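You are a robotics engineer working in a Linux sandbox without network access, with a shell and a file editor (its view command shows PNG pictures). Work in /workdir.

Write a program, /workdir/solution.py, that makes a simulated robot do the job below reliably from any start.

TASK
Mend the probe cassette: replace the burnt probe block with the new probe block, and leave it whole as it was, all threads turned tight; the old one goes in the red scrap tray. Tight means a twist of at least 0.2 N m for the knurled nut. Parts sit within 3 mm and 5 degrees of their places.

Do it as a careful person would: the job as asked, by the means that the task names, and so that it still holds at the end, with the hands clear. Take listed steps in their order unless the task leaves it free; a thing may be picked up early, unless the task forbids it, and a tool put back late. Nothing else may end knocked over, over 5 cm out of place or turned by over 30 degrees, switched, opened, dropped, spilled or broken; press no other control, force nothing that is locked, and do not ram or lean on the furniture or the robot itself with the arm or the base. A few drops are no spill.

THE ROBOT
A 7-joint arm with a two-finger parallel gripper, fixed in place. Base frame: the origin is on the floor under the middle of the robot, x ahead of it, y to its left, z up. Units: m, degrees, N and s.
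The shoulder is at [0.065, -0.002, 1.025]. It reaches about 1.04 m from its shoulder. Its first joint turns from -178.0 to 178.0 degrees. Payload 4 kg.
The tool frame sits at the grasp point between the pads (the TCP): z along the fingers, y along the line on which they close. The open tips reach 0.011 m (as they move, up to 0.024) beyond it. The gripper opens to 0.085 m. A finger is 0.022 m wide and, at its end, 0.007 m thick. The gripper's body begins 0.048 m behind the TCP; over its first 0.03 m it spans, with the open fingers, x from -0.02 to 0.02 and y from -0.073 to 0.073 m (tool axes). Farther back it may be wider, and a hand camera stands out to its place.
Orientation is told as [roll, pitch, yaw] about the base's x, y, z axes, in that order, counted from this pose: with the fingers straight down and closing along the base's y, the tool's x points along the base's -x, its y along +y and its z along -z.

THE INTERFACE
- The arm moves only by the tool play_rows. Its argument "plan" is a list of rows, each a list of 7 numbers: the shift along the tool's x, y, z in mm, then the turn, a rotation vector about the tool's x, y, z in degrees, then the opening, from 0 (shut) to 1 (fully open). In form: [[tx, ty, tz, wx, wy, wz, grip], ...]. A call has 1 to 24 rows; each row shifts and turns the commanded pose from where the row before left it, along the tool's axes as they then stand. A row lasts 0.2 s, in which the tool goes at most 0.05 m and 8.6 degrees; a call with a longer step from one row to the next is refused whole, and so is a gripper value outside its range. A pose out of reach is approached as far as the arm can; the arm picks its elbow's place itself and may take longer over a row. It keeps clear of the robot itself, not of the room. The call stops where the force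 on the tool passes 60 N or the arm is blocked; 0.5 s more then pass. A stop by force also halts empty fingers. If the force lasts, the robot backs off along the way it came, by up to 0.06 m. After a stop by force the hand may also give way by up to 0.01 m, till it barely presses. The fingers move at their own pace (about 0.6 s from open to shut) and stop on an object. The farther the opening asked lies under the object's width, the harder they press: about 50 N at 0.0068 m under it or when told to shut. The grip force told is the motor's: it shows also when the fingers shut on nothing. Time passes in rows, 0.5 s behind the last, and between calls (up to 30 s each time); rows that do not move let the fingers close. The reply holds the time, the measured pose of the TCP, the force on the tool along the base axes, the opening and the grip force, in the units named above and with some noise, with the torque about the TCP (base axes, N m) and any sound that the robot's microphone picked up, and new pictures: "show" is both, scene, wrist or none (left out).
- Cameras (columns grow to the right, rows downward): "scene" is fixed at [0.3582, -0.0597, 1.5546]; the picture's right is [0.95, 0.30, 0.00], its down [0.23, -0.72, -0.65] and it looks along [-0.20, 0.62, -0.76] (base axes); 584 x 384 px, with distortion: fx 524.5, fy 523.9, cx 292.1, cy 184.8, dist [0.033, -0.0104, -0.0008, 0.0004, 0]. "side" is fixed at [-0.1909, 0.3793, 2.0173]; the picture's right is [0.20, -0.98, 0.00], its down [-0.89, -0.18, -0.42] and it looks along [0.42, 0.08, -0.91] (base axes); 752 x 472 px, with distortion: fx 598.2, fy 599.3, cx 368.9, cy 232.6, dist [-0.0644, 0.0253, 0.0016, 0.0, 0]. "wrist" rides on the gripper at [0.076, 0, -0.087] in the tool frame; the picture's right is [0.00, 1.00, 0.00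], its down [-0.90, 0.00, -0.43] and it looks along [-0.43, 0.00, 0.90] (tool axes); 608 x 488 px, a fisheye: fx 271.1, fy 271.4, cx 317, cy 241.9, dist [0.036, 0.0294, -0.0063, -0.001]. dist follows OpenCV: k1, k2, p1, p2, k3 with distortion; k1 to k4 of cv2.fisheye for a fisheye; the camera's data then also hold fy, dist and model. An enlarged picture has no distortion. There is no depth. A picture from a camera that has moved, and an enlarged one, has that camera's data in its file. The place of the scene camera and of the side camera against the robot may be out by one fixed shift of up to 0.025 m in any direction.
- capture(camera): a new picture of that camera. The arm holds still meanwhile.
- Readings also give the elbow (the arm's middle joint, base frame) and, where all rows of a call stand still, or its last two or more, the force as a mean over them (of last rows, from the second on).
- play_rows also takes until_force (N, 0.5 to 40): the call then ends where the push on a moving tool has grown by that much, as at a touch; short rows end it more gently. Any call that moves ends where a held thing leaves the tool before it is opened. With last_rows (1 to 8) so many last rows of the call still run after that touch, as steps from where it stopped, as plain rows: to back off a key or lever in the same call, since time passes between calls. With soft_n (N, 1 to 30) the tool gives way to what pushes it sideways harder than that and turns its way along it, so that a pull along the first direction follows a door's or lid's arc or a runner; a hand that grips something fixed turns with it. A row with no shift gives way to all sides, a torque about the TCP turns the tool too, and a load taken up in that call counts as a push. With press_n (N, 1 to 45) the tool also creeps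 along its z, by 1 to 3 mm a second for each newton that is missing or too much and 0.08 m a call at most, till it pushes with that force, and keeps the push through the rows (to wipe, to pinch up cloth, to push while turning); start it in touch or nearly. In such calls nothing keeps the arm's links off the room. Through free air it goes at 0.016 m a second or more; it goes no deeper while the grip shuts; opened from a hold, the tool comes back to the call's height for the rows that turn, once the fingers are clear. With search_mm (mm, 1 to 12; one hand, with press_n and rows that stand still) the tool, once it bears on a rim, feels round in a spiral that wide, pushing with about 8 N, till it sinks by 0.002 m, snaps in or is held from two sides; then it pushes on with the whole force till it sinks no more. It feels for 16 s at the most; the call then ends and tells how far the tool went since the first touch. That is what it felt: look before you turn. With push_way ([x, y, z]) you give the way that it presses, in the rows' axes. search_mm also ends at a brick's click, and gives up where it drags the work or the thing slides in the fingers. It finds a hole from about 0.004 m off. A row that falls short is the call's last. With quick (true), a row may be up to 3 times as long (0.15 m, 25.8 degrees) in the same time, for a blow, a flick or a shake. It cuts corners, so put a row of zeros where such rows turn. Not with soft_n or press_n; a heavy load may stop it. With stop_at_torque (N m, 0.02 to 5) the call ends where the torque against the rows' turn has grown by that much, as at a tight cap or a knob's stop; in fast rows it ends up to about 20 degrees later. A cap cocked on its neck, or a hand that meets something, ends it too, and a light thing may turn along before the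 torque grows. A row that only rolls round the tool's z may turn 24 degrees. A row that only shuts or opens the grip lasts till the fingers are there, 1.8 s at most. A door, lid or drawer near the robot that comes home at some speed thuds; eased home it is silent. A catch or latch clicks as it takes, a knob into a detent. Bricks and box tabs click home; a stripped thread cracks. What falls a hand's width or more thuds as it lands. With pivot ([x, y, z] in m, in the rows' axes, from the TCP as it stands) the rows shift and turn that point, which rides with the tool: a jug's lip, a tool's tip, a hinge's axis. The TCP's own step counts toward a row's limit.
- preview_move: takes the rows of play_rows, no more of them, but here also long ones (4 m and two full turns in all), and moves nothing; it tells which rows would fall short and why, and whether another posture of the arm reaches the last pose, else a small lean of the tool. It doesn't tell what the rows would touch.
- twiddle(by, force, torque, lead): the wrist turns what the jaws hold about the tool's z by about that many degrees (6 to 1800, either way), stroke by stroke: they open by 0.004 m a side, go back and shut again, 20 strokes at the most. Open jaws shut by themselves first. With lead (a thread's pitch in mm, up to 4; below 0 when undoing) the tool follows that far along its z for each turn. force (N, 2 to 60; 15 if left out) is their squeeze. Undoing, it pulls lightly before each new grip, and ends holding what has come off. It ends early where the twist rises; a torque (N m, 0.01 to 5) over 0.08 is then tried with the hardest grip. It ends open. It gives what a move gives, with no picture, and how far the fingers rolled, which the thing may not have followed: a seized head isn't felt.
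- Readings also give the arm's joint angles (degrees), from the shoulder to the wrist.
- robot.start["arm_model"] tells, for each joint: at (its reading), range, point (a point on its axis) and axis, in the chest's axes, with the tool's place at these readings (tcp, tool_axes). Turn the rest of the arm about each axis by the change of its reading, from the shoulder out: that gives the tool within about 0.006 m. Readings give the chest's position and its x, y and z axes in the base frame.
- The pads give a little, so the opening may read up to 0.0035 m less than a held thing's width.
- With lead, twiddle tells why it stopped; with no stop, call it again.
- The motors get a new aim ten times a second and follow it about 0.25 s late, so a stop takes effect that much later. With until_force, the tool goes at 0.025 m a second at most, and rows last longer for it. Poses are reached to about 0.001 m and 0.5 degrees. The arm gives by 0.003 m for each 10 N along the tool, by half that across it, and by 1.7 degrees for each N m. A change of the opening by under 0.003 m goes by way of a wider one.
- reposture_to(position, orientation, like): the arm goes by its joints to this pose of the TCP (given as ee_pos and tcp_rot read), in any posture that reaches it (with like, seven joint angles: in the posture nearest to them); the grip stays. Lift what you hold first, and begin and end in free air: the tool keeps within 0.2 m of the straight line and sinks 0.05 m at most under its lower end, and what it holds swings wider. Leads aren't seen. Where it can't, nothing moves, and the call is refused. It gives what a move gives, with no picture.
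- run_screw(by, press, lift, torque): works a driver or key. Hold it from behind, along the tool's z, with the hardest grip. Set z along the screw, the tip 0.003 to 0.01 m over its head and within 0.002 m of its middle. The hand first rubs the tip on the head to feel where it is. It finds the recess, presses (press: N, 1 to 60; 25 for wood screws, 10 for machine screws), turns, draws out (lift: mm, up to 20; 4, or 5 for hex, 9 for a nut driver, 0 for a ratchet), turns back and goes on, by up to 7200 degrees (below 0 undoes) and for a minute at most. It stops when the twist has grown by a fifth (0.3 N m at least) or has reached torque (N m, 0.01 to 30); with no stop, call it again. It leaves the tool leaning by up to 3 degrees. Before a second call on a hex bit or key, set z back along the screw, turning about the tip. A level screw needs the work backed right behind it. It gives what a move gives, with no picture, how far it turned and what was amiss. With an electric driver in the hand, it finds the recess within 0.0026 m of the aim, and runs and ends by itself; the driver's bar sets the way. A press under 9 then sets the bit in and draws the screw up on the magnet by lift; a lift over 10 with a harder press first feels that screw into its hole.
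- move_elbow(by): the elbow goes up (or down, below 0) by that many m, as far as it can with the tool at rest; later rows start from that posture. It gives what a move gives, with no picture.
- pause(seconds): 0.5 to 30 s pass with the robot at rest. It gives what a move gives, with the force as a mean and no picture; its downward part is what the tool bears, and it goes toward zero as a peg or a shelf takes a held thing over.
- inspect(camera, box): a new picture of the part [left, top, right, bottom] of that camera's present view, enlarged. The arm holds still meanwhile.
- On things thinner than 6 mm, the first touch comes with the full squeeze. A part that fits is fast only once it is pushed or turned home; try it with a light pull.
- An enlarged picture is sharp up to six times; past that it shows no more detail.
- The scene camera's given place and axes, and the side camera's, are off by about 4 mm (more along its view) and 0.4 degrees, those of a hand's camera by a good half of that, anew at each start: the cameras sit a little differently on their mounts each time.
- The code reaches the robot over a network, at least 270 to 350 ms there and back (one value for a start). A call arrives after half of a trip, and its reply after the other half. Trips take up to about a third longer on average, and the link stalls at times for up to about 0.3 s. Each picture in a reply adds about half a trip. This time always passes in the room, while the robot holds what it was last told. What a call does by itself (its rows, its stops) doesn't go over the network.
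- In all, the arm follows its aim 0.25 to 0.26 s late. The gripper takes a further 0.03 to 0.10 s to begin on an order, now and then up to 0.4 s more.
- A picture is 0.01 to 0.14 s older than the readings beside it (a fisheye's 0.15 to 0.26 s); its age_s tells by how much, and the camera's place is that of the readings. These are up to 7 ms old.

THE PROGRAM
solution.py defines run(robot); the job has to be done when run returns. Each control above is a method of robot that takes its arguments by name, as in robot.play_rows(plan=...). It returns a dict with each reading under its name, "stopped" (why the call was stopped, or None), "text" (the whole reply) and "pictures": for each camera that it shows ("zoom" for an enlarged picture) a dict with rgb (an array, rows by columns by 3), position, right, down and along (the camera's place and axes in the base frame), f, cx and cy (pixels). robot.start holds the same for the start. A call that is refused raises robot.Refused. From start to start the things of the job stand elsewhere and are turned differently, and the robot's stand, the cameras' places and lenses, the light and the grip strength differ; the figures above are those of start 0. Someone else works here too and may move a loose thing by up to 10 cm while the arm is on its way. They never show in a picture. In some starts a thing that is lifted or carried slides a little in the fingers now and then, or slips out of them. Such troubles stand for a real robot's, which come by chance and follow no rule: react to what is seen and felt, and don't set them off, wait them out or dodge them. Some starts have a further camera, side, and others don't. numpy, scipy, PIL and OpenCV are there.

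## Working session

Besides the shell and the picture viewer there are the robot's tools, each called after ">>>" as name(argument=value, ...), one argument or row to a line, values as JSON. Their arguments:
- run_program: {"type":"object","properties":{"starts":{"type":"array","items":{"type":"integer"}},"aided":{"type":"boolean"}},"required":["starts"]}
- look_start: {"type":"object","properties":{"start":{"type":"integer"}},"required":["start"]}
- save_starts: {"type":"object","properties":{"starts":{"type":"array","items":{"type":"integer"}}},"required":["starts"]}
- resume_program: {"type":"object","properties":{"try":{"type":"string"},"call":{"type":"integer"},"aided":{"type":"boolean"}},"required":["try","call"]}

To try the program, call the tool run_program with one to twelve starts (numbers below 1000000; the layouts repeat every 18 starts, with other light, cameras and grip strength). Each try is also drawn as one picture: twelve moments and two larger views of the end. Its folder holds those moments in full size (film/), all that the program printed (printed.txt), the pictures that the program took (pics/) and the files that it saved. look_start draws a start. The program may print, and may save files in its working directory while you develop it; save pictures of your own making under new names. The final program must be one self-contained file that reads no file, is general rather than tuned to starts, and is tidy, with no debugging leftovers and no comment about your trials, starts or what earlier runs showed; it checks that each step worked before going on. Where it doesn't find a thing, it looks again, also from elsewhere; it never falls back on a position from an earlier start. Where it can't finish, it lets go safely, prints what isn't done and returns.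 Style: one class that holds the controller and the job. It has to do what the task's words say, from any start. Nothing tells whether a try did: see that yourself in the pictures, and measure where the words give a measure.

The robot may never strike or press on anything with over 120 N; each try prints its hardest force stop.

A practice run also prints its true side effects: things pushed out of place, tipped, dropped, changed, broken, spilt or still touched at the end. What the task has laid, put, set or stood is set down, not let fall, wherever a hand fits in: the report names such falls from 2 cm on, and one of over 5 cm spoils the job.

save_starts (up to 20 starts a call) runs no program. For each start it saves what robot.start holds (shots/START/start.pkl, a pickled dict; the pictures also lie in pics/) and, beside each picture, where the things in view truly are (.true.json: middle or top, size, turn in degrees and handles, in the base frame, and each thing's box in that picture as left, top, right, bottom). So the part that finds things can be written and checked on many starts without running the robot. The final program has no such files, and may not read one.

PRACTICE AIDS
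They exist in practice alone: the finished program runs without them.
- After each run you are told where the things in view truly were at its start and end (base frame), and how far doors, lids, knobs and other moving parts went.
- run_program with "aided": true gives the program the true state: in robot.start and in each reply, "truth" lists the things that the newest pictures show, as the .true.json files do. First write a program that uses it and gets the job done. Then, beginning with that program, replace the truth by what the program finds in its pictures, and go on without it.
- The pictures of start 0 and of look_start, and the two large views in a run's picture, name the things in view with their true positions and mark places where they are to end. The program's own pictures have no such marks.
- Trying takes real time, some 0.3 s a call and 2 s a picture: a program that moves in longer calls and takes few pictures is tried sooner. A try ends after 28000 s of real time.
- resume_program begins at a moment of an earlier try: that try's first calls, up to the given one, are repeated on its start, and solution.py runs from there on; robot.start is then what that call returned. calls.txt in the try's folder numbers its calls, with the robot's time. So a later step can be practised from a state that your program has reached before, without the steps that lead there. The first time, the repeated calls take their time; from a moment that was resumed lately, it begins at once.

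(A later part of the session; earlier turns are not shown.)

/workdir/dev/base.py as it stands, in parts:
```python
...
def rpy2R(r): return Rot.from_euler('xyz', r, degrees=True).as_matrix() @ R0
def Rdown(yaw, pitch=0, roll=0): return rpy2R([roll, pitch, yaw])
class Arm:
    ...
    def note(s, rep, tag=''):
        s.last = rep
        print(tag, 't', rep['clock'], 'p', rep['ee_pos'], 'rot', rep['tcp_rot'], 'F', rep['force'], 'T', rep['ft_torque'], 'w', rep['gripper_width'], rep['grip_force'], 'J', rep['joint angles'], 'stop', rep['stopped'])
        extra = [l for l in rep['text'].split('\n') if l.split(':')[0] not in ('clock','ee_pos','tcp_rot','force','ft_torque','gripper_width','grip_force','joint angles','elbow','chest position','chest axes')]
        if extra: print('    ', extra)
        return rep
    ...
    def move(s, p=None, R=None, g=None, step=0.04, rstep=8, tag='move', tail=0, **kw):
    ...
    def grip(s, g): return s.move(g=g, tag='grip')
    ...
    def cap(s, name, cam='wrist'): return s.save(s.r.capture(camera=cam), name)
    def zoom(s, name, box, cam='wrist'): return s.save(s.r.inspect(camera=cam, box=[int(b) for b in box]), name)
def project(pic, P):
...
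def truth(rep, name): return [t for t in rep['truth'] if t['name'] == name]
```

>>> run_program(
  starts=[8],
  aided=true,
)

```text
start 8: the program ran to its end; ended at 32 s after 24 calls; force stops 0; side effects: none; picture: runs/002_start8/film.png
truly, at the start (base frame, m): probe block middle [0.488, 0.296, 0.775], turned -90.0 degrees; probe block middle [0.488, 0.224, 0.775], turned -90.0 degrees; new probe block middle [0.443, 0.413, 0.761], turned -52.0 degrees; retainer plate middle [0.488, 0.26, 0.782], turned -90.0 degrees; guide plate middle [0.488, 0.26, 0.793], turned -90.0 degrees; knurled nut middle [0.488, 0.334, 0.799], turned -90.0 degrees; knurled nut middle [0.488, 0.186, 0.799], turned -90.0 degrees; burnt probe block middle [0.488, 0.26, 0.775], turned -90.0 degrees; red scrap tray top [0.578, 0.05, 0.744], turned -90.0 degrees
truly, at the end (base frame, m): probe block middle [0.488, 0.296, 0.775], turned -90.0 degrees; probe block middle [0.488, 0.224, 0.775], turned -90.0 degrees; new probe block middle [0.443, 0.413, 0.761], turned -52.0 degrees; retainer plate middle [0.488, 0.26, 0.782], turned -90.0 degrees; guide plate middle [0.488, 0.26, 0.793], turned -90.0 degrees; knurled nut middle [0.488, 0.334, 0.799], turned -90.0 degrees; knurled nut middle [0.488, 0.186, 0.799], turned -90.0 degrees; burnt probe block middle [0.488, 0.26, 0.775], turned -90.0 degrees; red scrap tray top [0.578, 0.05, 0.744], turned -90.0 degrees; leaflet middle [0.79, 0.266, 0.873], turned -97.0 degrees; thumb nut middle [0.58, 0.752, 0.753], turned -90.0 degrees; scrap tray middle [0.578, 0.05, 0.752], turned -90.0 degrees; thumb nut middle [0.67, 0.752, 0.753], turned -90.0 degrees; load resistor middle [0.55, 0.815, 0.755], turned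 -96.0 degrees; cage parts tray middle [0.628, 0.795, 0.746], turned -90.0 degrees; load resistor middle [0.608, 0.815, 0.755], turned -84.0 degrees
] w 0.0849 0.0 J [37.4, 36.1, 9.6, 90.5, -7.0, 54.1, 154.5] stop None
     ["joints allow a turn about the tool's z of: [360.0, -70.0]"]
move t 10.1 p [0.487, 0.2605, 0.9519] rot [0.0, 0.0, 0.0] F [0.4, 0.0, 0.2] T [-0.02, -0.01, -0.01] w 0.0849 0.0 J [36.8, 30.3, 8.9, 83.7, -4.9, 66.4, 152.9] stop None
     ["joints allow a turn about the tool's z of: [360.0, -70.0]"]
move t 13.4 p [0.4872, 0.2607, 0.9506] rot [-0.2, 0.1, -90.0] F [0.2, 0.1, 0.4] T [-0.03, 0.03, 0.04] w 0.0849 0.1 J [51.0, 32.6, 32.5, 84.3, -18.3, 68.6, 74.2] stop None
     ["joints allow a turn about the tool's z of: [280.0, -160.0]"]
move t 14.6 p [0.4902, 0.2582, 0.8703] rot [-0.2, 0.1, -89.9] F [0.3, 0.6, -0.3] T [0.03, -0.01, -0.02] w 0.0849 0.0 J [48.5, 38.1, 28.9, 90.6, -21.0, 56.9, 76.9] stop None
     ["joints allow a turn about the tool's z of: [290.0, -160.0]"]
move t 16.8 p [0.49, 0.2599, 0.9502] rot [0.0, 0.2, -89.8] F [-0.8, 0.0, -0.3] T [0.0, -0.03, 0.02] w 0.0849 0.0 J [50.1, 32.5, 31.5, 84.1, -17.8, 68.3, 74.2] stop None
     ["joints allow a turn about the tool's z of: [280.0, -160.0]"]
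move t 22.7 p [0.4881, 0.2596, 0.9498] rot [-0.1, 0.0, 81.8] F [-1.0, 0.3, -0.2] T [-0.03, 0.01, -0.02] w 0.0849 0.0 J [-0.3, 79.0, -116.2, 82.2, 81.7, 117.1, 175.3] stop None
     ['out of reach, approached as far as the arm can: row 23 (row 23: joint 6, 7 at its end (1 is at the shoulder); short by 0.001 m and 8.0 degrees)', "joints allow a turn about the tool's z of: [360.0, 0.0]"]
move t 23.9 p [0.4877, 0.2594, 0.8713] rot [-0.1, 0.2, 81.8] F [-0.3, 0.1, 0.5] T [-0.03, -0.02, -0.01] w 0.0849 0.1 J [-4.2, 80.1, -103.1, 88.7, 80.3, 103.3, 175.1] stop None
     ["joints allow a turn about the tool's z of: [360.0, 0.0]"]
move t 26.1 p [0.4866, 0.2621, 0.9502] rot [-0.1, -0.1, 81.9] F [0.6, -0.1, 0.3] T [-0.01, 0.02, 0.01] w 0.0849 0.1 J [0.0, 79.1, -116.5, 82.3, 81.8, 117.2, 175.1] stop None
     ["joints allow a turn about the tool's z of: [360.0, 0.0]"]
move t 29.4 p [0.4634, 0.4188, 0.9493] rot [-0.1, -0.1, -8.3] F [0.4, -0.3, 0.0] T [0.01, -0.02, 0.04] w 0.0849 0.0 J [18.9, 65.2, -86.4, 62.1, 66.4, 98.5, 89.8] stop None
     ["joints allow a turn about the tool's z of: [320.0, -90.0]"]
move t 30.8 p [0.4628, 0.4179, 0.8326] rot [0.1, -0.2, -8.1] F [-0.7, 0.1, -0.4] T [0.01, 0.0, 0.01] w 0.0849 0.0 J [16.4, 73.9, -82.4, 72.2, 72.5, 87.8, 84.6] stop None
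     ["joints allow a turn about the tool's z of: [330.0, -90.0]"]
taken dict_keys(['stopped', 'text', 'taken', 'truth', 'pictures'])
```

```bash
cd /workdir; ls runs/002_start8 runs/002_start8/pics; cat runs/002_start8/calls.txt; cut -c1-260 runs/002_start8/printed.txt | head -12; cat runs/002_start8/pics/*zoom*.json | head -3
```

```text
runs/002_start8:
calls.txt
cas.pkl
film
film.png
n.pkl
nb.pkl
nz.pkl
pics
printed.txt
sheet1.pkl
sheet2.pkl
sheet3.pkl
solution.py
w0.pkl
w1.pkl
w2.pkl
wz0.pkl
wz1.pkl
wz2.pkl

runs/002_start8/pics:
000_scene.json
000_scene.png
000_side.json
000_side.png
000_wrist.json
000_wrist.png
001_zoom.json
001_zoom.png
002_zoom.json
002_zoom.png
003_zoom.json
003_zoom.png
004_zoom.json
004_zoom.png
005_zoom.json
005_zoom.png
009_wrist.json
009_wrist.png
010_zoom.json
010_zoom.png
015_wrist.json
015_wrist.png
016_zoom.json
016_zoom.png
021_wrist.json
021_wrist.png
022_zoom.json
022_zoom.png
027_wrist.json
027_wrist.png
028_zoom.json
028_zoom.png
1 0.2 s inspect
2 0.7 s inspect
3 1.1 s inspect
4 1.6 s inspect
5 2.1 s inspect
6 6.0 s play_rows
7 7.2 s play_rows
8 7.5 s capture
9 8.0 s inspect
10 10.1 s play_rows
11 13.4 s play_rows
12 14.6 s play_rows
13 15.0 s capture
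14 15.4 s inspect
15 16.8 s play_rows
16 22.7 s play_rows
17 23.9 s play_rows
18 24.2 s capture
19 24.7 s inspect
20 26.1 s play_rows
21 29.4 s play_rows
22 30.8 s play_rows
23 31.1 s capture
24 31.6 s inspect
[{'name': 'probe block', 'centre': [0.488, 0.296, 0.775], 'size': [0.02, 0.032, 0.043], 'yaw': -90.0, 'tilt': 0, 'foot_top_z': [0.754, 0.797]}, {'name': 'probe block', 'centre': [0.488, 0.224, 0.775], 'size': [0.02, 0.032, 0.043], 'yaw': -90.0, 'tilt': 0, 'foo
move t 6.0 p [0.4876, 0.2611, 0.9485] rot [0.0, 0.0, 0.0] F [-0.9, 0.1, 0.9] T [-0.03, 0.01, 0.0] w 0.0849 0.0 J [37.4, 30.6, 9.8, 83.8, -5.4, 66.0, 153.3] stop None
     ["joints allow a turn about the tool's z of: [360.0, -70.0]"]
move t 7.2 p [0.4866, 0.2619, 0.8696] rot [0.0, 0.0, 0.0] F [0.3, 0.4, -0.2] T [0.01, 0.0, -0.01] w 0.0849 0.0 J [37.4, 36.1, 9.6, 90.5, -7.0, 54.1, 154.5] stop None
     ["joints allow a turn about the tool's z of: [360.0, -70.0]"]
move t 10.1 p [0.487, 0.2605, 0.9519] rot [0.0, 0.0, 0.0] F [0.4, 0.0, 0.2] T [-0.02, -0.01, -0.01] w 0.0849 0.0 J [36.8, 30.3, 8.9, 83.7, -4.9, 66.4, 152.9] stop None
     ["joints allow a turn about the tool's z of: [360.0, -70.0]"]
move t 13.4 p [0.4872, 0.2607, 0.9506] rot [-0.2, 0.1, -90.0] F [0.2, 0.1, 0.4] T [-0.03, 0.03, 0.04] w 0.0849 0.1 J [51.0, 32.6, 32.5, 84.3, -18.3, 68.6, 74.2] stop None
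     ["joints allow a turn about the tool's z of: [280.0, -160.0]"]
move t 14.6 p [0.4902, 0.2582, 0.8703] rot [-0.2, 0.1, -89.9] F [0.3, 0.6, -0.3] T [0.03, -0.01, -0.02] w 0.0849 0.0 J [48.5, 38.1, 28.9, 90.6, -21.0, 56.9, 76.9] stop None
     ["joints allow a turn about the tool's z of: [290.0, -160.0]"]
move t 16.8 p [0.49, 0.2599, 0.9502] rot [0.0, 0.2, -89.8] F [-0.8, 0.0, -0.3] T [0.0, -0.03, 0.02] w 0.0849 0.0 J [50.1, 32.5, 31.5, 84.1, -17.8, 68.3, 74.2] stop None
{"position": [0.0833, 0.7759, 1.4021], "right": [-0.7686, -0.6397, 0.0], "down": [-0.3844, 0.4619, -0.7993], "along": [0.5113, -0.6144, -0.6009], "f": 817.6, "cx": 469.3, "cy": 238.1, "age_s": 0.073}{"position": [0.0833, 0.7759, 1.4021], "right": [-0.7686, -0.6397, 0.0], "down": [-0.3844, 0.4619, -0.7993], "along": [0.5113, -0.6144, -0.6009], "f": 1353.3, "cx": 589.3, "cy": 357.5, "age_s": 0.087}{"position": [0.0833, 0.7759, 1.4021], "right": [-0.7686, -0.6397, 0.0], "down": [-0.3844, 0.4619, -0.7993], "along": [0.5113, -0.6144, -0.6009], "f": 1353.3, "cx": 589.3, "cy": 153.6, "age_s": 0.091}{"position": [0.0833, 0.7759, 1.4021], "right": [-0.7686, -0.6397, 0.0], "down": [-0.3844, 0.4619, -0.7993], "along": [0.5113, -0.6144, -0.6009], "f": 1855.2, "cx": 253.9, "cy": -0.7, "age_s": 0.075}{"position": [0.0833, 0.7759, 1.4021], "right": [-0.7686, -0.6397, 0.0], "down": [-0.3844, 0.4619, -0.7993], "along": [0.5113, -0.6144, -0.6009], "f": 3199.7, "cx": 473.4, "cy": -641.1, "age_s": 0.089}{"position": [0.4106, 0.262, 0.9567], "right": [0.0006, 1.0, 0.0011], "down": [0.9027, -0.001, 0.4304], "along": [0.4304, 0.0007, -0.9027], "f": 450.1, "cx": 313.7, "cy": 306.1, "age_s": 0.18}{"position": [0.4901, 0.3344, 0.958], "right": [1.0, 0.0017, -0.002], "down": [0.0023, -0.9037, 0.428], "along": [-0.001, -0.428, -0.9038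], "f": 448.2, "cx": 311.2, "cy": 318.1, "age_s": 0.176}{"position": [0.4764, 0.1855, 0.959], "right": [-0.9898, 0.1423, -0.002], "down": [0.1277, 0.8938, 0.43], "along": [0.0629, 0.4253, -0.9029], "f": 449.0, "cx": 306.2, "cy": 315.8, "age_s": 0.178}{"position": [0.3876, 0.4288, 0.9193], "right": [0.1413, 0.9899, 0.0016], "down": [0.8927, -0.1282, 0.4321], "along": [0.4279, -0.0597, -0.9018], "f": 1317.9, "cx": 376.9, "cy": 447.2, "age_s": 0.183}
```

View /workdir/runs/002_start8/pics/001_zoom.png

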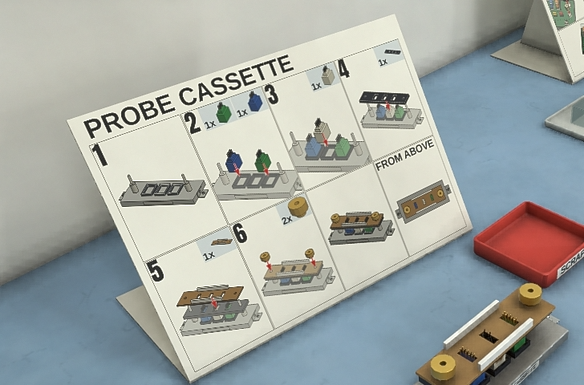

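View /workdir/runs/002_start8/pics/004_zoom.png

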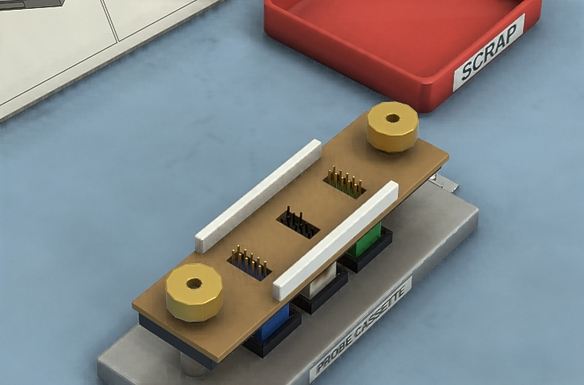

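View /workdir/runs/002_start8/pics/009_wrist.png

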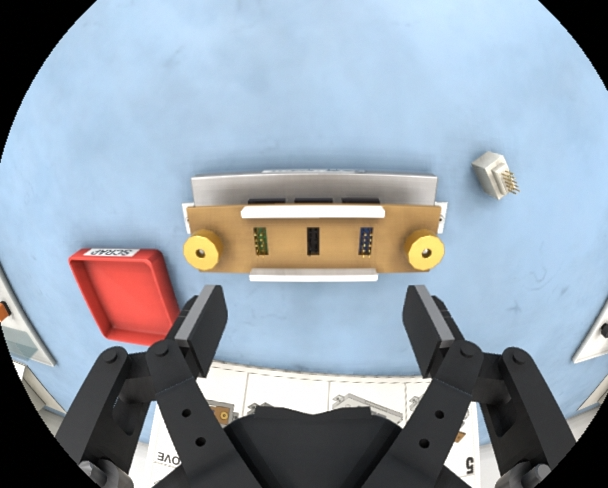

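View /workdir/runs/002_start8/pics/010_zoom.png

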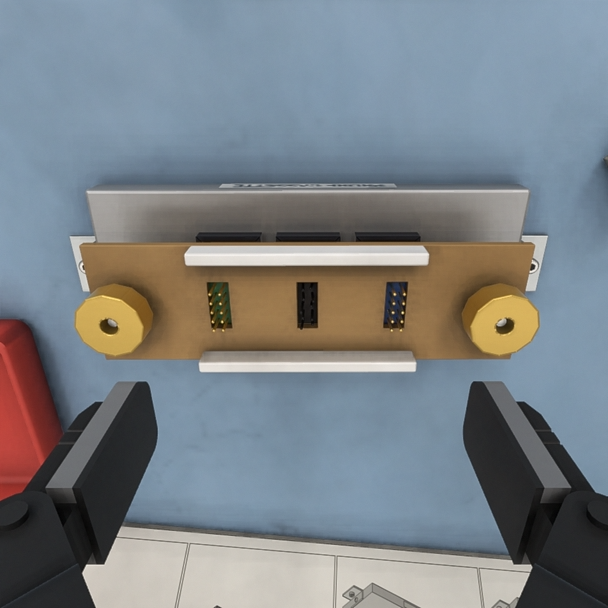

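View /workdir/runs/002_start8/pics/016_zoom.png

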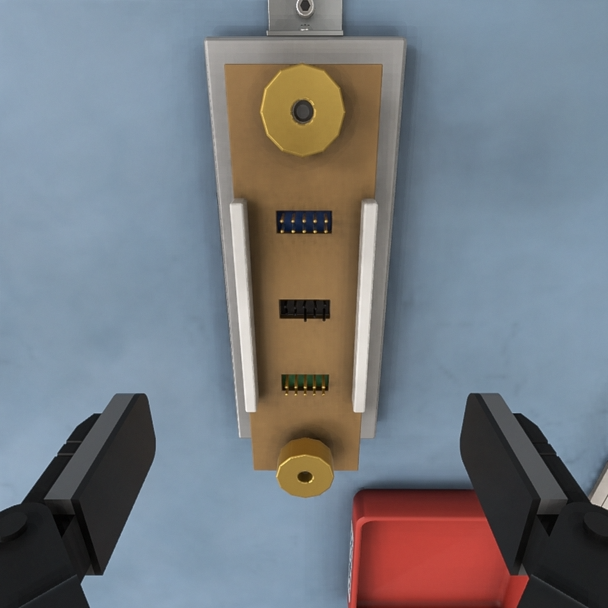

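View /workdir/runs/002_start8/pics/028_zoom.png

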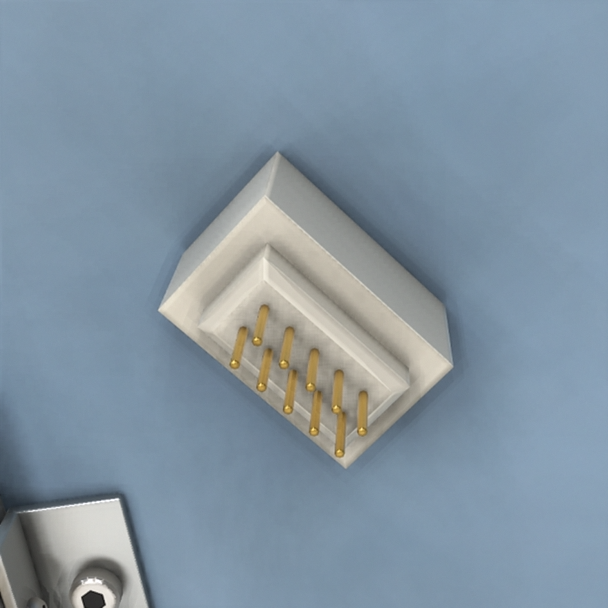

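```bash
cd /workdir; cat > dev/e2.py <<'EOF'
def run(robot):
    a = Arm(robot)
    c = np.array(truth(robot.start, 'guide plate')[0]['centre']); yaw = truth(robot.start, 'guide plate')[0]['yaw']
    # sheet
    a.move([0.62, 0.266, 1.0], Rdown(0, -25))
    rep = a.cap('s0')
    pic = rep['pictures']['wrist']
    a.move([0.66, 0.266, 0.90], Rdown(0, -35))
    rep = a.cap('s1')
    pic = rep['pictures']['wrist']
    for k, (dy, dz) in enumerate([(0.1, 0.04), (0, 0.04), (-0.1, 0.04), (0.1, -0.05), (0, -0.05), (-0.1, -0.05)]):
        u = project(pic, [0.79 + dz * 0.4, 0.266 + dy, 0.873 + dz])[0]
        a.zoom(f'sz{k}', [max(0, u[0]-70), max(0, u[1]-60), min(607, u[0]+70), min(487, u[1]+60)])
    a.move([0.55, 0.266, 0.95], Rdown(0, -20))
    a.move([0.43, 0.26, 0.95], Rdown(0, -20))
    a.move([0.43, 0.26, 0.80], Rdown(0, -20))
    rep = a.cap('side')
    pic = rep['pictures']['wrist']
    for k, dy in enumerate([-0.06, 0, 0.06]):
        u = project(pic, [c[0], c[1] + dy, 0.775])[0]
        a.zoom(f'sidez{k}', [max(0, u[0]-70), max(0, u[1]-60), min(607, u[0]+70), min(487, u[1]+60)])
    a.move([0.41, 0.26, 0.785], Rdown(0, -35))
    rep = a.cap('side2')
    pic = rep['pictures']['wrist']
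    for k, dy in enumerate([-0.06, 0, 0.06]):
        u = project(pic, [c[0], c[1] + dy, 0.775])[0]
        a.zoom(f'side2z{k}', [max(0, u[0]-70), max(0, u[1]-60), min(607, u[0]+70), min(487, u[1]+60)])
EOF
cat dev/base.py dev/e2.py > solution.py
```

```text
(no output)
```

>>> run_program(
  starts=[8],
  aided=true,
)

```text
start 8: the program ran to its end; ended at 19 s after 22 calls; force stops 0; side effects: none; picture: runs/003_start8/film.png
truly, at the start (base frame, m): probe block middle [0.488, 0.296, 0.775], turned -90.0 degrees; probe block middle [0.488, 0.224, 0.775], turned -90.0 degrees; new probe block middle [0.443, 0.413, 0.761], turned -52.0 degrees; retainer plate middle [0.488, 0.26, 0.782], turned -90.0 degrees; guide plate middle [0.488, 0.26, 0.793], turned -90.0 degrees; knurled nut middle [0.488, 0.334, 0.799], turned -90.0 degrees; knurled nut middle [0.488, 0.186, 0.799], turned -90.0 degrees; burnt probe block middle [0.488, 0.26, 0.775], turned -90.0 degrees; red scrap tray top [0.578, 0.05, 0.744], turned -90.0 degrees
truly, at the end (base frame, m): probe block middle [0.488, 0.296, 0.775], turned -90.0 degrees; probe block middle [0.488, 0.224, 0.775], turned -90.0 degrees; new probe block middle [0.443, 0.413, 0.761], turned -52.0 degrees; retainer plate middle [0.488, 0.26, 0.782], turned -90.0 degrees; guide plate middle [0.488, 0.26, 0.793], turned -90.0 degrees; knurled nut middle [0.488, 0.334, 0.799], turned -90.0 degrees; knurled nut middle [0.488, 0.186, 0.799], turned -90.0 degrees; burnt probe block middle [0.488, 0.26, 0.775], turned -90.0 degrees; red scrap tray top [0.578, 0.05, 0.744], turned -90.0 degrees; scrap tray middle [0.578, 0.05, 0.752], turned -90.0 degrees; leaflet middle [0.79, 0.266,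 0.873], turned -97.0 degrees
move t 3.3 p [0.6195, 0.267, 0.9999] rot [0.0, -24.5, 0.2] F [-0.6, 0.6, 0.2] T [-0.03, 0.02, -0.01] w 0.0849 0.2 J [38.6, 30.1, 11.5, 80.1, 8.0, 48.9, 146.4] stop None
     ["joints allow a turn about the tool's z of: [360.0, -50.0]"]
move t 5.3 p [0.6585, 0.2666, 0.8977] rot [-0.3, -34.7, 0.0] F [1.3, 1.3, 0.3] T [0.01, 0.03, -0.01] w 0.0849 0.1 J [45.2, 39.1, 20.8, 92.6, 14.0, 20.9, 135.8] stop None
     ["joints allow a turn about the tool's z of: [360.0, -80.0]"]
move t 10.3 p [0.5485, 0.2656, 0.9517] rot [0.1, -20.4, 0.1] F [-0.1, 0.3, 0.4] T [0.01, -0.04, 0.03] w 0.0849 0.2 J [42.8, 27.2, 12.0, 93.2, 7.8, 43.1, 142.3] stop None
     ["joints allow a turn about the tool's z of: [360.0, -70.0]"]
move t 12.0 p [0.4297, 0.2597, 0.95] rot [0.1, -20.4, 0.1] F [-0.2, 0.3, 0.9] T [-0.03, 0.02, -0.02] w 0.0849 0.1 J [54.7, 16.1, 12.8, 111.1, 16.0, 39.1, 126.1] stop None
     ["joints allow a turn about the tool's z of: [360.0, -60.0]"]
move t 13.6 p [0.4309, 0.2598, 0.801] rot [-0.1, -20.2, 0.1] F [-0.4, 0.5, 0.9] T [-0.01, -0.03, 0.01] w 0.0849 0.1 J [57.2, 34.4, 17.8, 120.9, 19.2, 11.9, 118.0] stop None
     ["joints allow a turn about the tool's z of: [360.0, -100.0]"]
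move t 16.8 p [0.4105, 0.2604, 0.7857] rot [0.1, -34.5, -0.2] F [-0.7, -0.8, 0.3] T [-0.03, -0.06, 0.0] w 0.0849 0.1 J [88.2, 47.1, 45.7, 133.1, 14.6, -10.2, 106.2] stop None
     ["joints allow a turn about the tool's z of: [360.0, -140.0]"]
```

```bash
cd /workdir; cat > dev/mont.py <<'EOF'
import sys, cv2, numpy as np, pickle
def load(f):
    if f.endswith('.pkl'):
        d = pickle.load(open(f, 'rb')); return list(d['pictures'].values())[0]['rgb'][..., ::-1]
    return cv2.imread(f)
out, cols, W = sys.argv[1], int(sys.argv[2]), int(sys.argv[3])
ims = [load(f) for f in sys.argv[4:]]
ims = [cv2.resize(i, (W, int(i.shape[0] * W / i.shape[1])), interpolation=cv2.INTER_AREA) for i in ims]
H = max(i.shape[0] for i in ims)
ims = [np.pad(i, ((0, H - i.shape[0]), (0, 0), (0, 0))) for i in ims]
while len(ims) % cols: ims.append(np.zeros_like(ims[0]))
cv2.imwrite(out, np.vstack([np.hstack(ims[i:i + cols]) for i in range(0, len(ims), cols)]))
EOF
R=runs/003_start8; python3 dev/mont.py /tmp/a.png 3 560 $R/sz?.pkl; python3 dev/mont.py /tmp/b.png 3 560 $R/sidez?.pkl $R/side2z?.pkl
```

```text
(no output)
```

View /tmp/a.png

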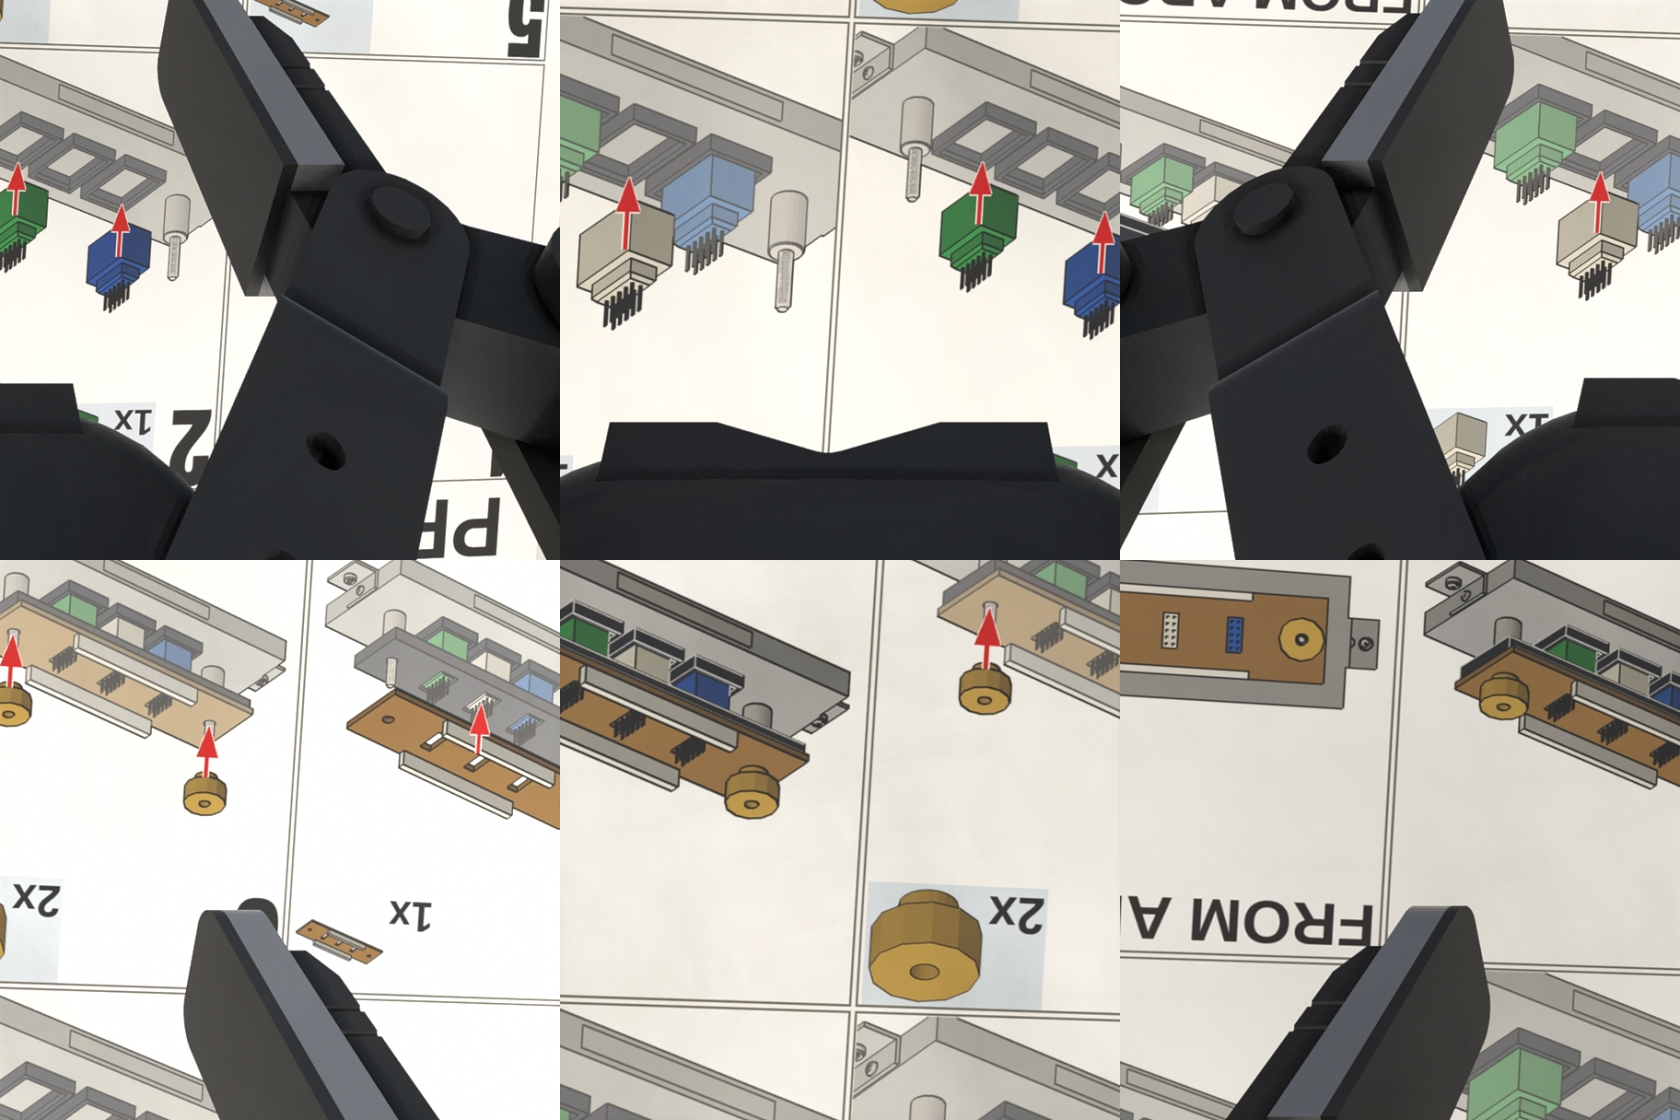

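View /tmp/b.png

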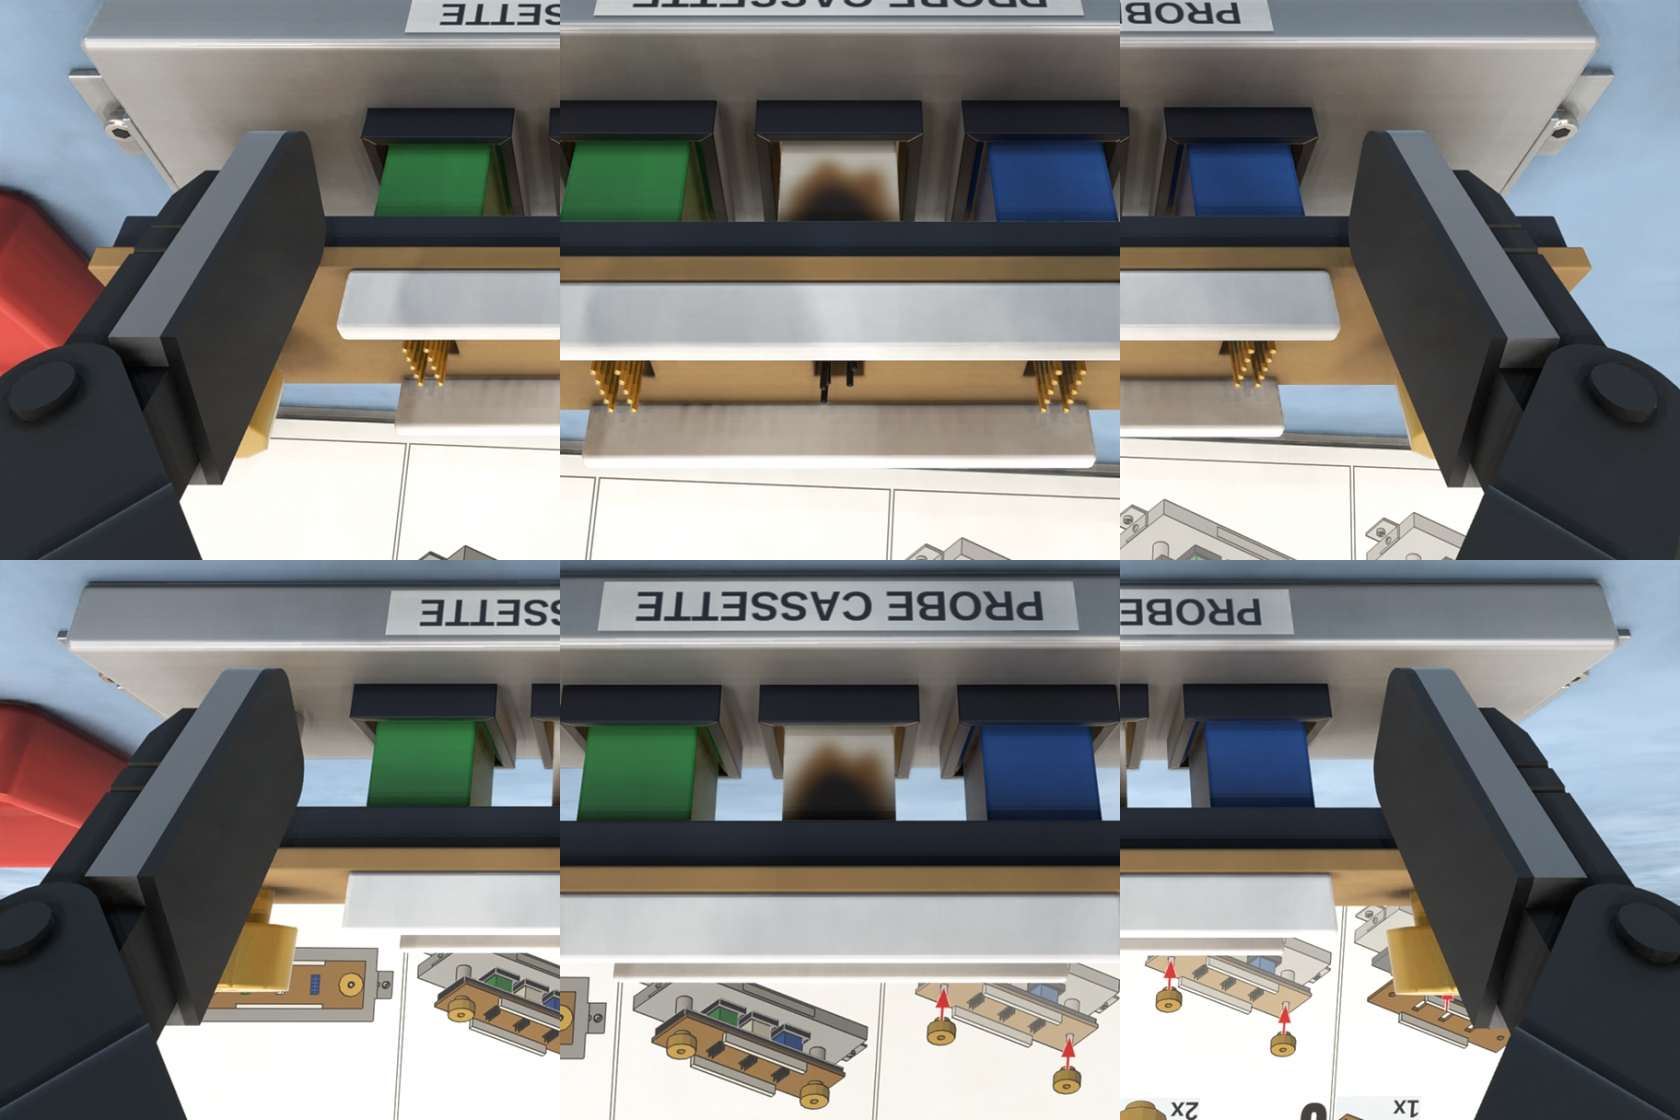

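```bash
cd /workdir; cat >> dev/base.py <<'EOF'
def settle(a, p, R, tol=0.0003, n=4, tag='fix'):
    p = np.array(p, float)
    for i in range(n):
        e = p - np.array(a.last['ee_pos']); dR = R @ rpy2R(a.last['tcp_rot']).T
        ang = np.degrees(np.linalg.norm(Rot.from_matrix(dR).as_rotvec()))
        print('   err', np.round(e * 1000, 1), round(ang, 2))
        if np.linalg.norm(e) < tol and ang < 0.2: break
        a.move(a.p + e, dR @ a.R, tag=tag)
EOF
cat > dev/e3.py <<'EOF'
def run(robot):
    a = Arm(robot)
    c = np.array(truth(robot.start, 'guide plate')[0]['centre']); yaw = truth(robot.start, 'guide plate')[0]['yaw']
    R = Rdown(yaw)
    a.move([0.60, 0.30, 0.95], R)
    a.move([0.60, 0.30, 0.78], R)
    settle(a, [0.60, 0.30, 0.78], R)
    for g in [1.0, 0.8, 0.6, 0.45, 0.3, 0.0]:
        a.grip(g)
        a.move(a.p - [0, 0, 0.035], step=0.002, until_force=4, tag='touch')
        a.note(robot.pause(seconds=0.6), 'pause')
        a.move([0.60, 0.30, 0.78], R)
        settle(a, [0.60, 0.30, 0.78], R, n=2)
    a.grip(0.5)
    a.move([0.60, 0.30, 0.87], R)
    n = np.array(truth(robot.start, 'knurled nut')[0]['centre'])
    a.move([n[0], n[1], 0.87], R)
    a.move([n[0], n[1], 0.84], R)
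    settle(a, [n[0], n[1], 0.84], R)
    a.zoom('nut0', [200, 200, 440, 400])
    a.move(a.p - [0, 0, 0.021], R)
    settle(a, [n[0], n[1], 0.819], R)
    a.zoom('nut1', [200, 200, 440, 400])
    for i in range(3):
        rep = a.note(robot.twiddle(by=-720, force=30, lead=-1.0), 'twiddle')
        a.zoom(f'nut2_{i}', [200, 200, 440, 400])
        if rep['grip_force'] > 3: break
EOF
cat dev/base.py dev/e3.py > solution.py
```

```text
(no output)
```

>>> run_program(
  starts=[8],
  aided=true,
)

```text
start 8: the program ran to its end; ended at 302 s after 63 calls; force stops 0; side effects: none; picture: runs/004_start8/film.png
truly, at the start (base frame, m): probe block middle [0.488, 0.296, 0.775], turned -90.0 degrees; probe block middle [0.488, 0.224, 0.775], turned -90.0 degrees; new probe block middle [0.443, 0.413, 0.761], turned -52.0 degrees; retainer plate middle [0.488, 0.26, 0.782], turned -90.0 degrees; guide plate middle [0.488, 0.26, 0.793], turned -90.0 degrees; knurled nut middle [0.488, 0.334, 0.799], turned -90.0 degrees; knurled nut middle [0.488, 0.186, 0.799], turned -90.0 degrees; burnt probe block middle [0.488, 0.26, 0.775], turned -90.0 degrees; red scrap tray top [0.578, 0.05, 0.744], turned -90.0 degrees
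truly, at the end (base frame, m): probe block middle [0.488, 0.296, 0.775], turned -90.0 degrees; probe block middle [0.488, 0.224, 0.775], turned -90.0 degrees; new probe block middle [0.443, 0.413, 0.761], turned -52.0 degrees; retainer plate middle [0.488, 0.26, 0.782], turned -90.0 degrees; guide plate middle [0.488, 0.26, 0.793], turned -90.0 degrees; knurled nut middle [0.488, 0.334, 0.805], turned -98.0 degrees; knurled nut middle [0.488, 0.186, 0.799], turned -90.0 degrees; burnt probe block middle [0.488, 0.26, 0.775], turned -90.0 degrees; red scrap tray top [0.578, 0.05, 0.744], turned -90.0 degrees; leaflet middle [0.79, 0.266, 0.873], turned -97.0 degrees; scrap tray middle [0.578, 0.05, 0.752], turned -90.0 degrees; thumb nut middle [0.58, 0.752, 0.753], turned -90.0 degrees
6] T [0.02, 0.01, 0.0] w 0.0428 0.1 J [48.6, 43.7, 19.0, 83.0, -15.8, 56.0, 64.3] stop None
     ["joints allow a turn about the tool's z of: [270.0, -160.0]"]
   err [ 0.1  0.4 -0.1] 0.22
fix t 74.4 p [0.4889, 0.3343, 0.8401] rot [-0.2, 0.0, -89.6] F [0.1, -0.6, 0.5] T [-0.02, -0.04, -0.01] w 0.0428 0.1 J [48.5, 43.9, 18.8, 82.7, -15.7, 56.2, 64.6] stop None
     ["joints allow a turn about the tool's z of: [270.0, -160.0]"]
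move t 75.9 p [0.489, 0.335, 0.8181] rot [-0.1, 0.0, -90.1] F [-0.4, -0.4, 0.0] T [0.0, 0.0, 0.03] w 0.0428 0.1 J [49.1, 45.9, 19.7, 83.7, -17.6, 53.6, 65.5] stop None
     ["joints allow a turn about the tool's z of: [270.0, -160.0]"]
   err [-1.  -1.   0.9] 0.14
fix t 76.9 p [0.4877, 0.3342, 0.8192] rot [-0.1, 0.0, -90.1] F [0.2, -0.4, -0.2] T [0.02, -0.01, 0.05] w 0.0428 0.1 J [49.1, 45.6, 19.7, 84.0, -17.5, 53.5, 65.5] stop None
     ["joints allow a turn about the tool's z of: [270.0, -160.0]"]
   err [ 0.3 -0.2 -0.2] 0.14
fix t 77.9 p [0.4878, 0.3342, 0.819] rot [-0.2, 0.0, -90.1] F [0.0, -0.4, -0.7] T [0.02, 0.01, -0.01] w 0.0428 0.0 J [49.1, 45.7, 19.7, 84.0, -17.5, 53.6, 65.5] stop None
     ["joints allow a turn about the tool's z of: [270.0, -160.0]"]
   err [ 0.2 -0.2  0. ] 0.22
fix t 78.9 p [0.4868, 0.3336, 0.819] rot [0.6, -0.1, -90.1] F [0.4, 0.2, 0.5] T [0.0, 0.0, 0.0] w 0.0428 0.1 J [49.6, 45.3, 20.0, 84.9, -17.3, 52.5, 65.3] stop None
     ["joints allow a turn about the tool's z of: [270.0, -160.0]"]
   err [1.2 0.4 0. ] 0.62
fix t 80.0 p [0.4884, 0.3335, 0.8191] rot [-0.1, 0.0, -89.6] F [-0.1, -0.2, -0.5] T [-0.01, -0.01, 0.0] w 0.0428 0.0 J [48.9, 45.6, 19.5, 84.0, -17.4, 53.5, 66.0] stop None
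     ["joints allow a turn about the tool's z of: [270.0, -160.0]"]
twiddle t 152.6 p [0.4884, 0.3343, 0.8213] rot [-0.9, 0.1, -89.9] F [0.6, 0.4, -0.3] T [0.01, 0.01, 0.01] w 0.0386 0.0 J [32.1, 45.6, -9.6, 82.3, 7.8, 53.4, 46.6] stop None
     ['mean force: [0.02, -0.08, -0.06]', 'fingers rolled: -720.0', 'strokes: 6']
twiddle t 227.1 p [0.488, 0.3335, 0.8239] rot [-0.7, 0.2, -89.4] F [-1.5, 0.0, 0.3] T [0.01, 0.02, -0.01] w 0.0386 0.0 J [28.2, 46.0, -16.5, 82.4, 13.9, 54.0, 42.4] stop None
     ['mean force: [0.11, 0.32, 0.02]', 'fingers rolled: -720.0', 'strokes: 6']
twiddle t 301.2 p [0.4884, 0.3341, 0.8257] rot [-1.3, 0.4, -89.7] F [-1.1, 0.4, 0.9] T [-0.02, -0.02, -0.01] w 0.0395 0.0 J [26.8, 46.5, -18.7, 81.6, 15.0, 55.1, 41.6] stop None
     ['mean force: [0.09, 0.0, -0.06]', 'fingers rolled: -720.0', 'strokes: 6']
```

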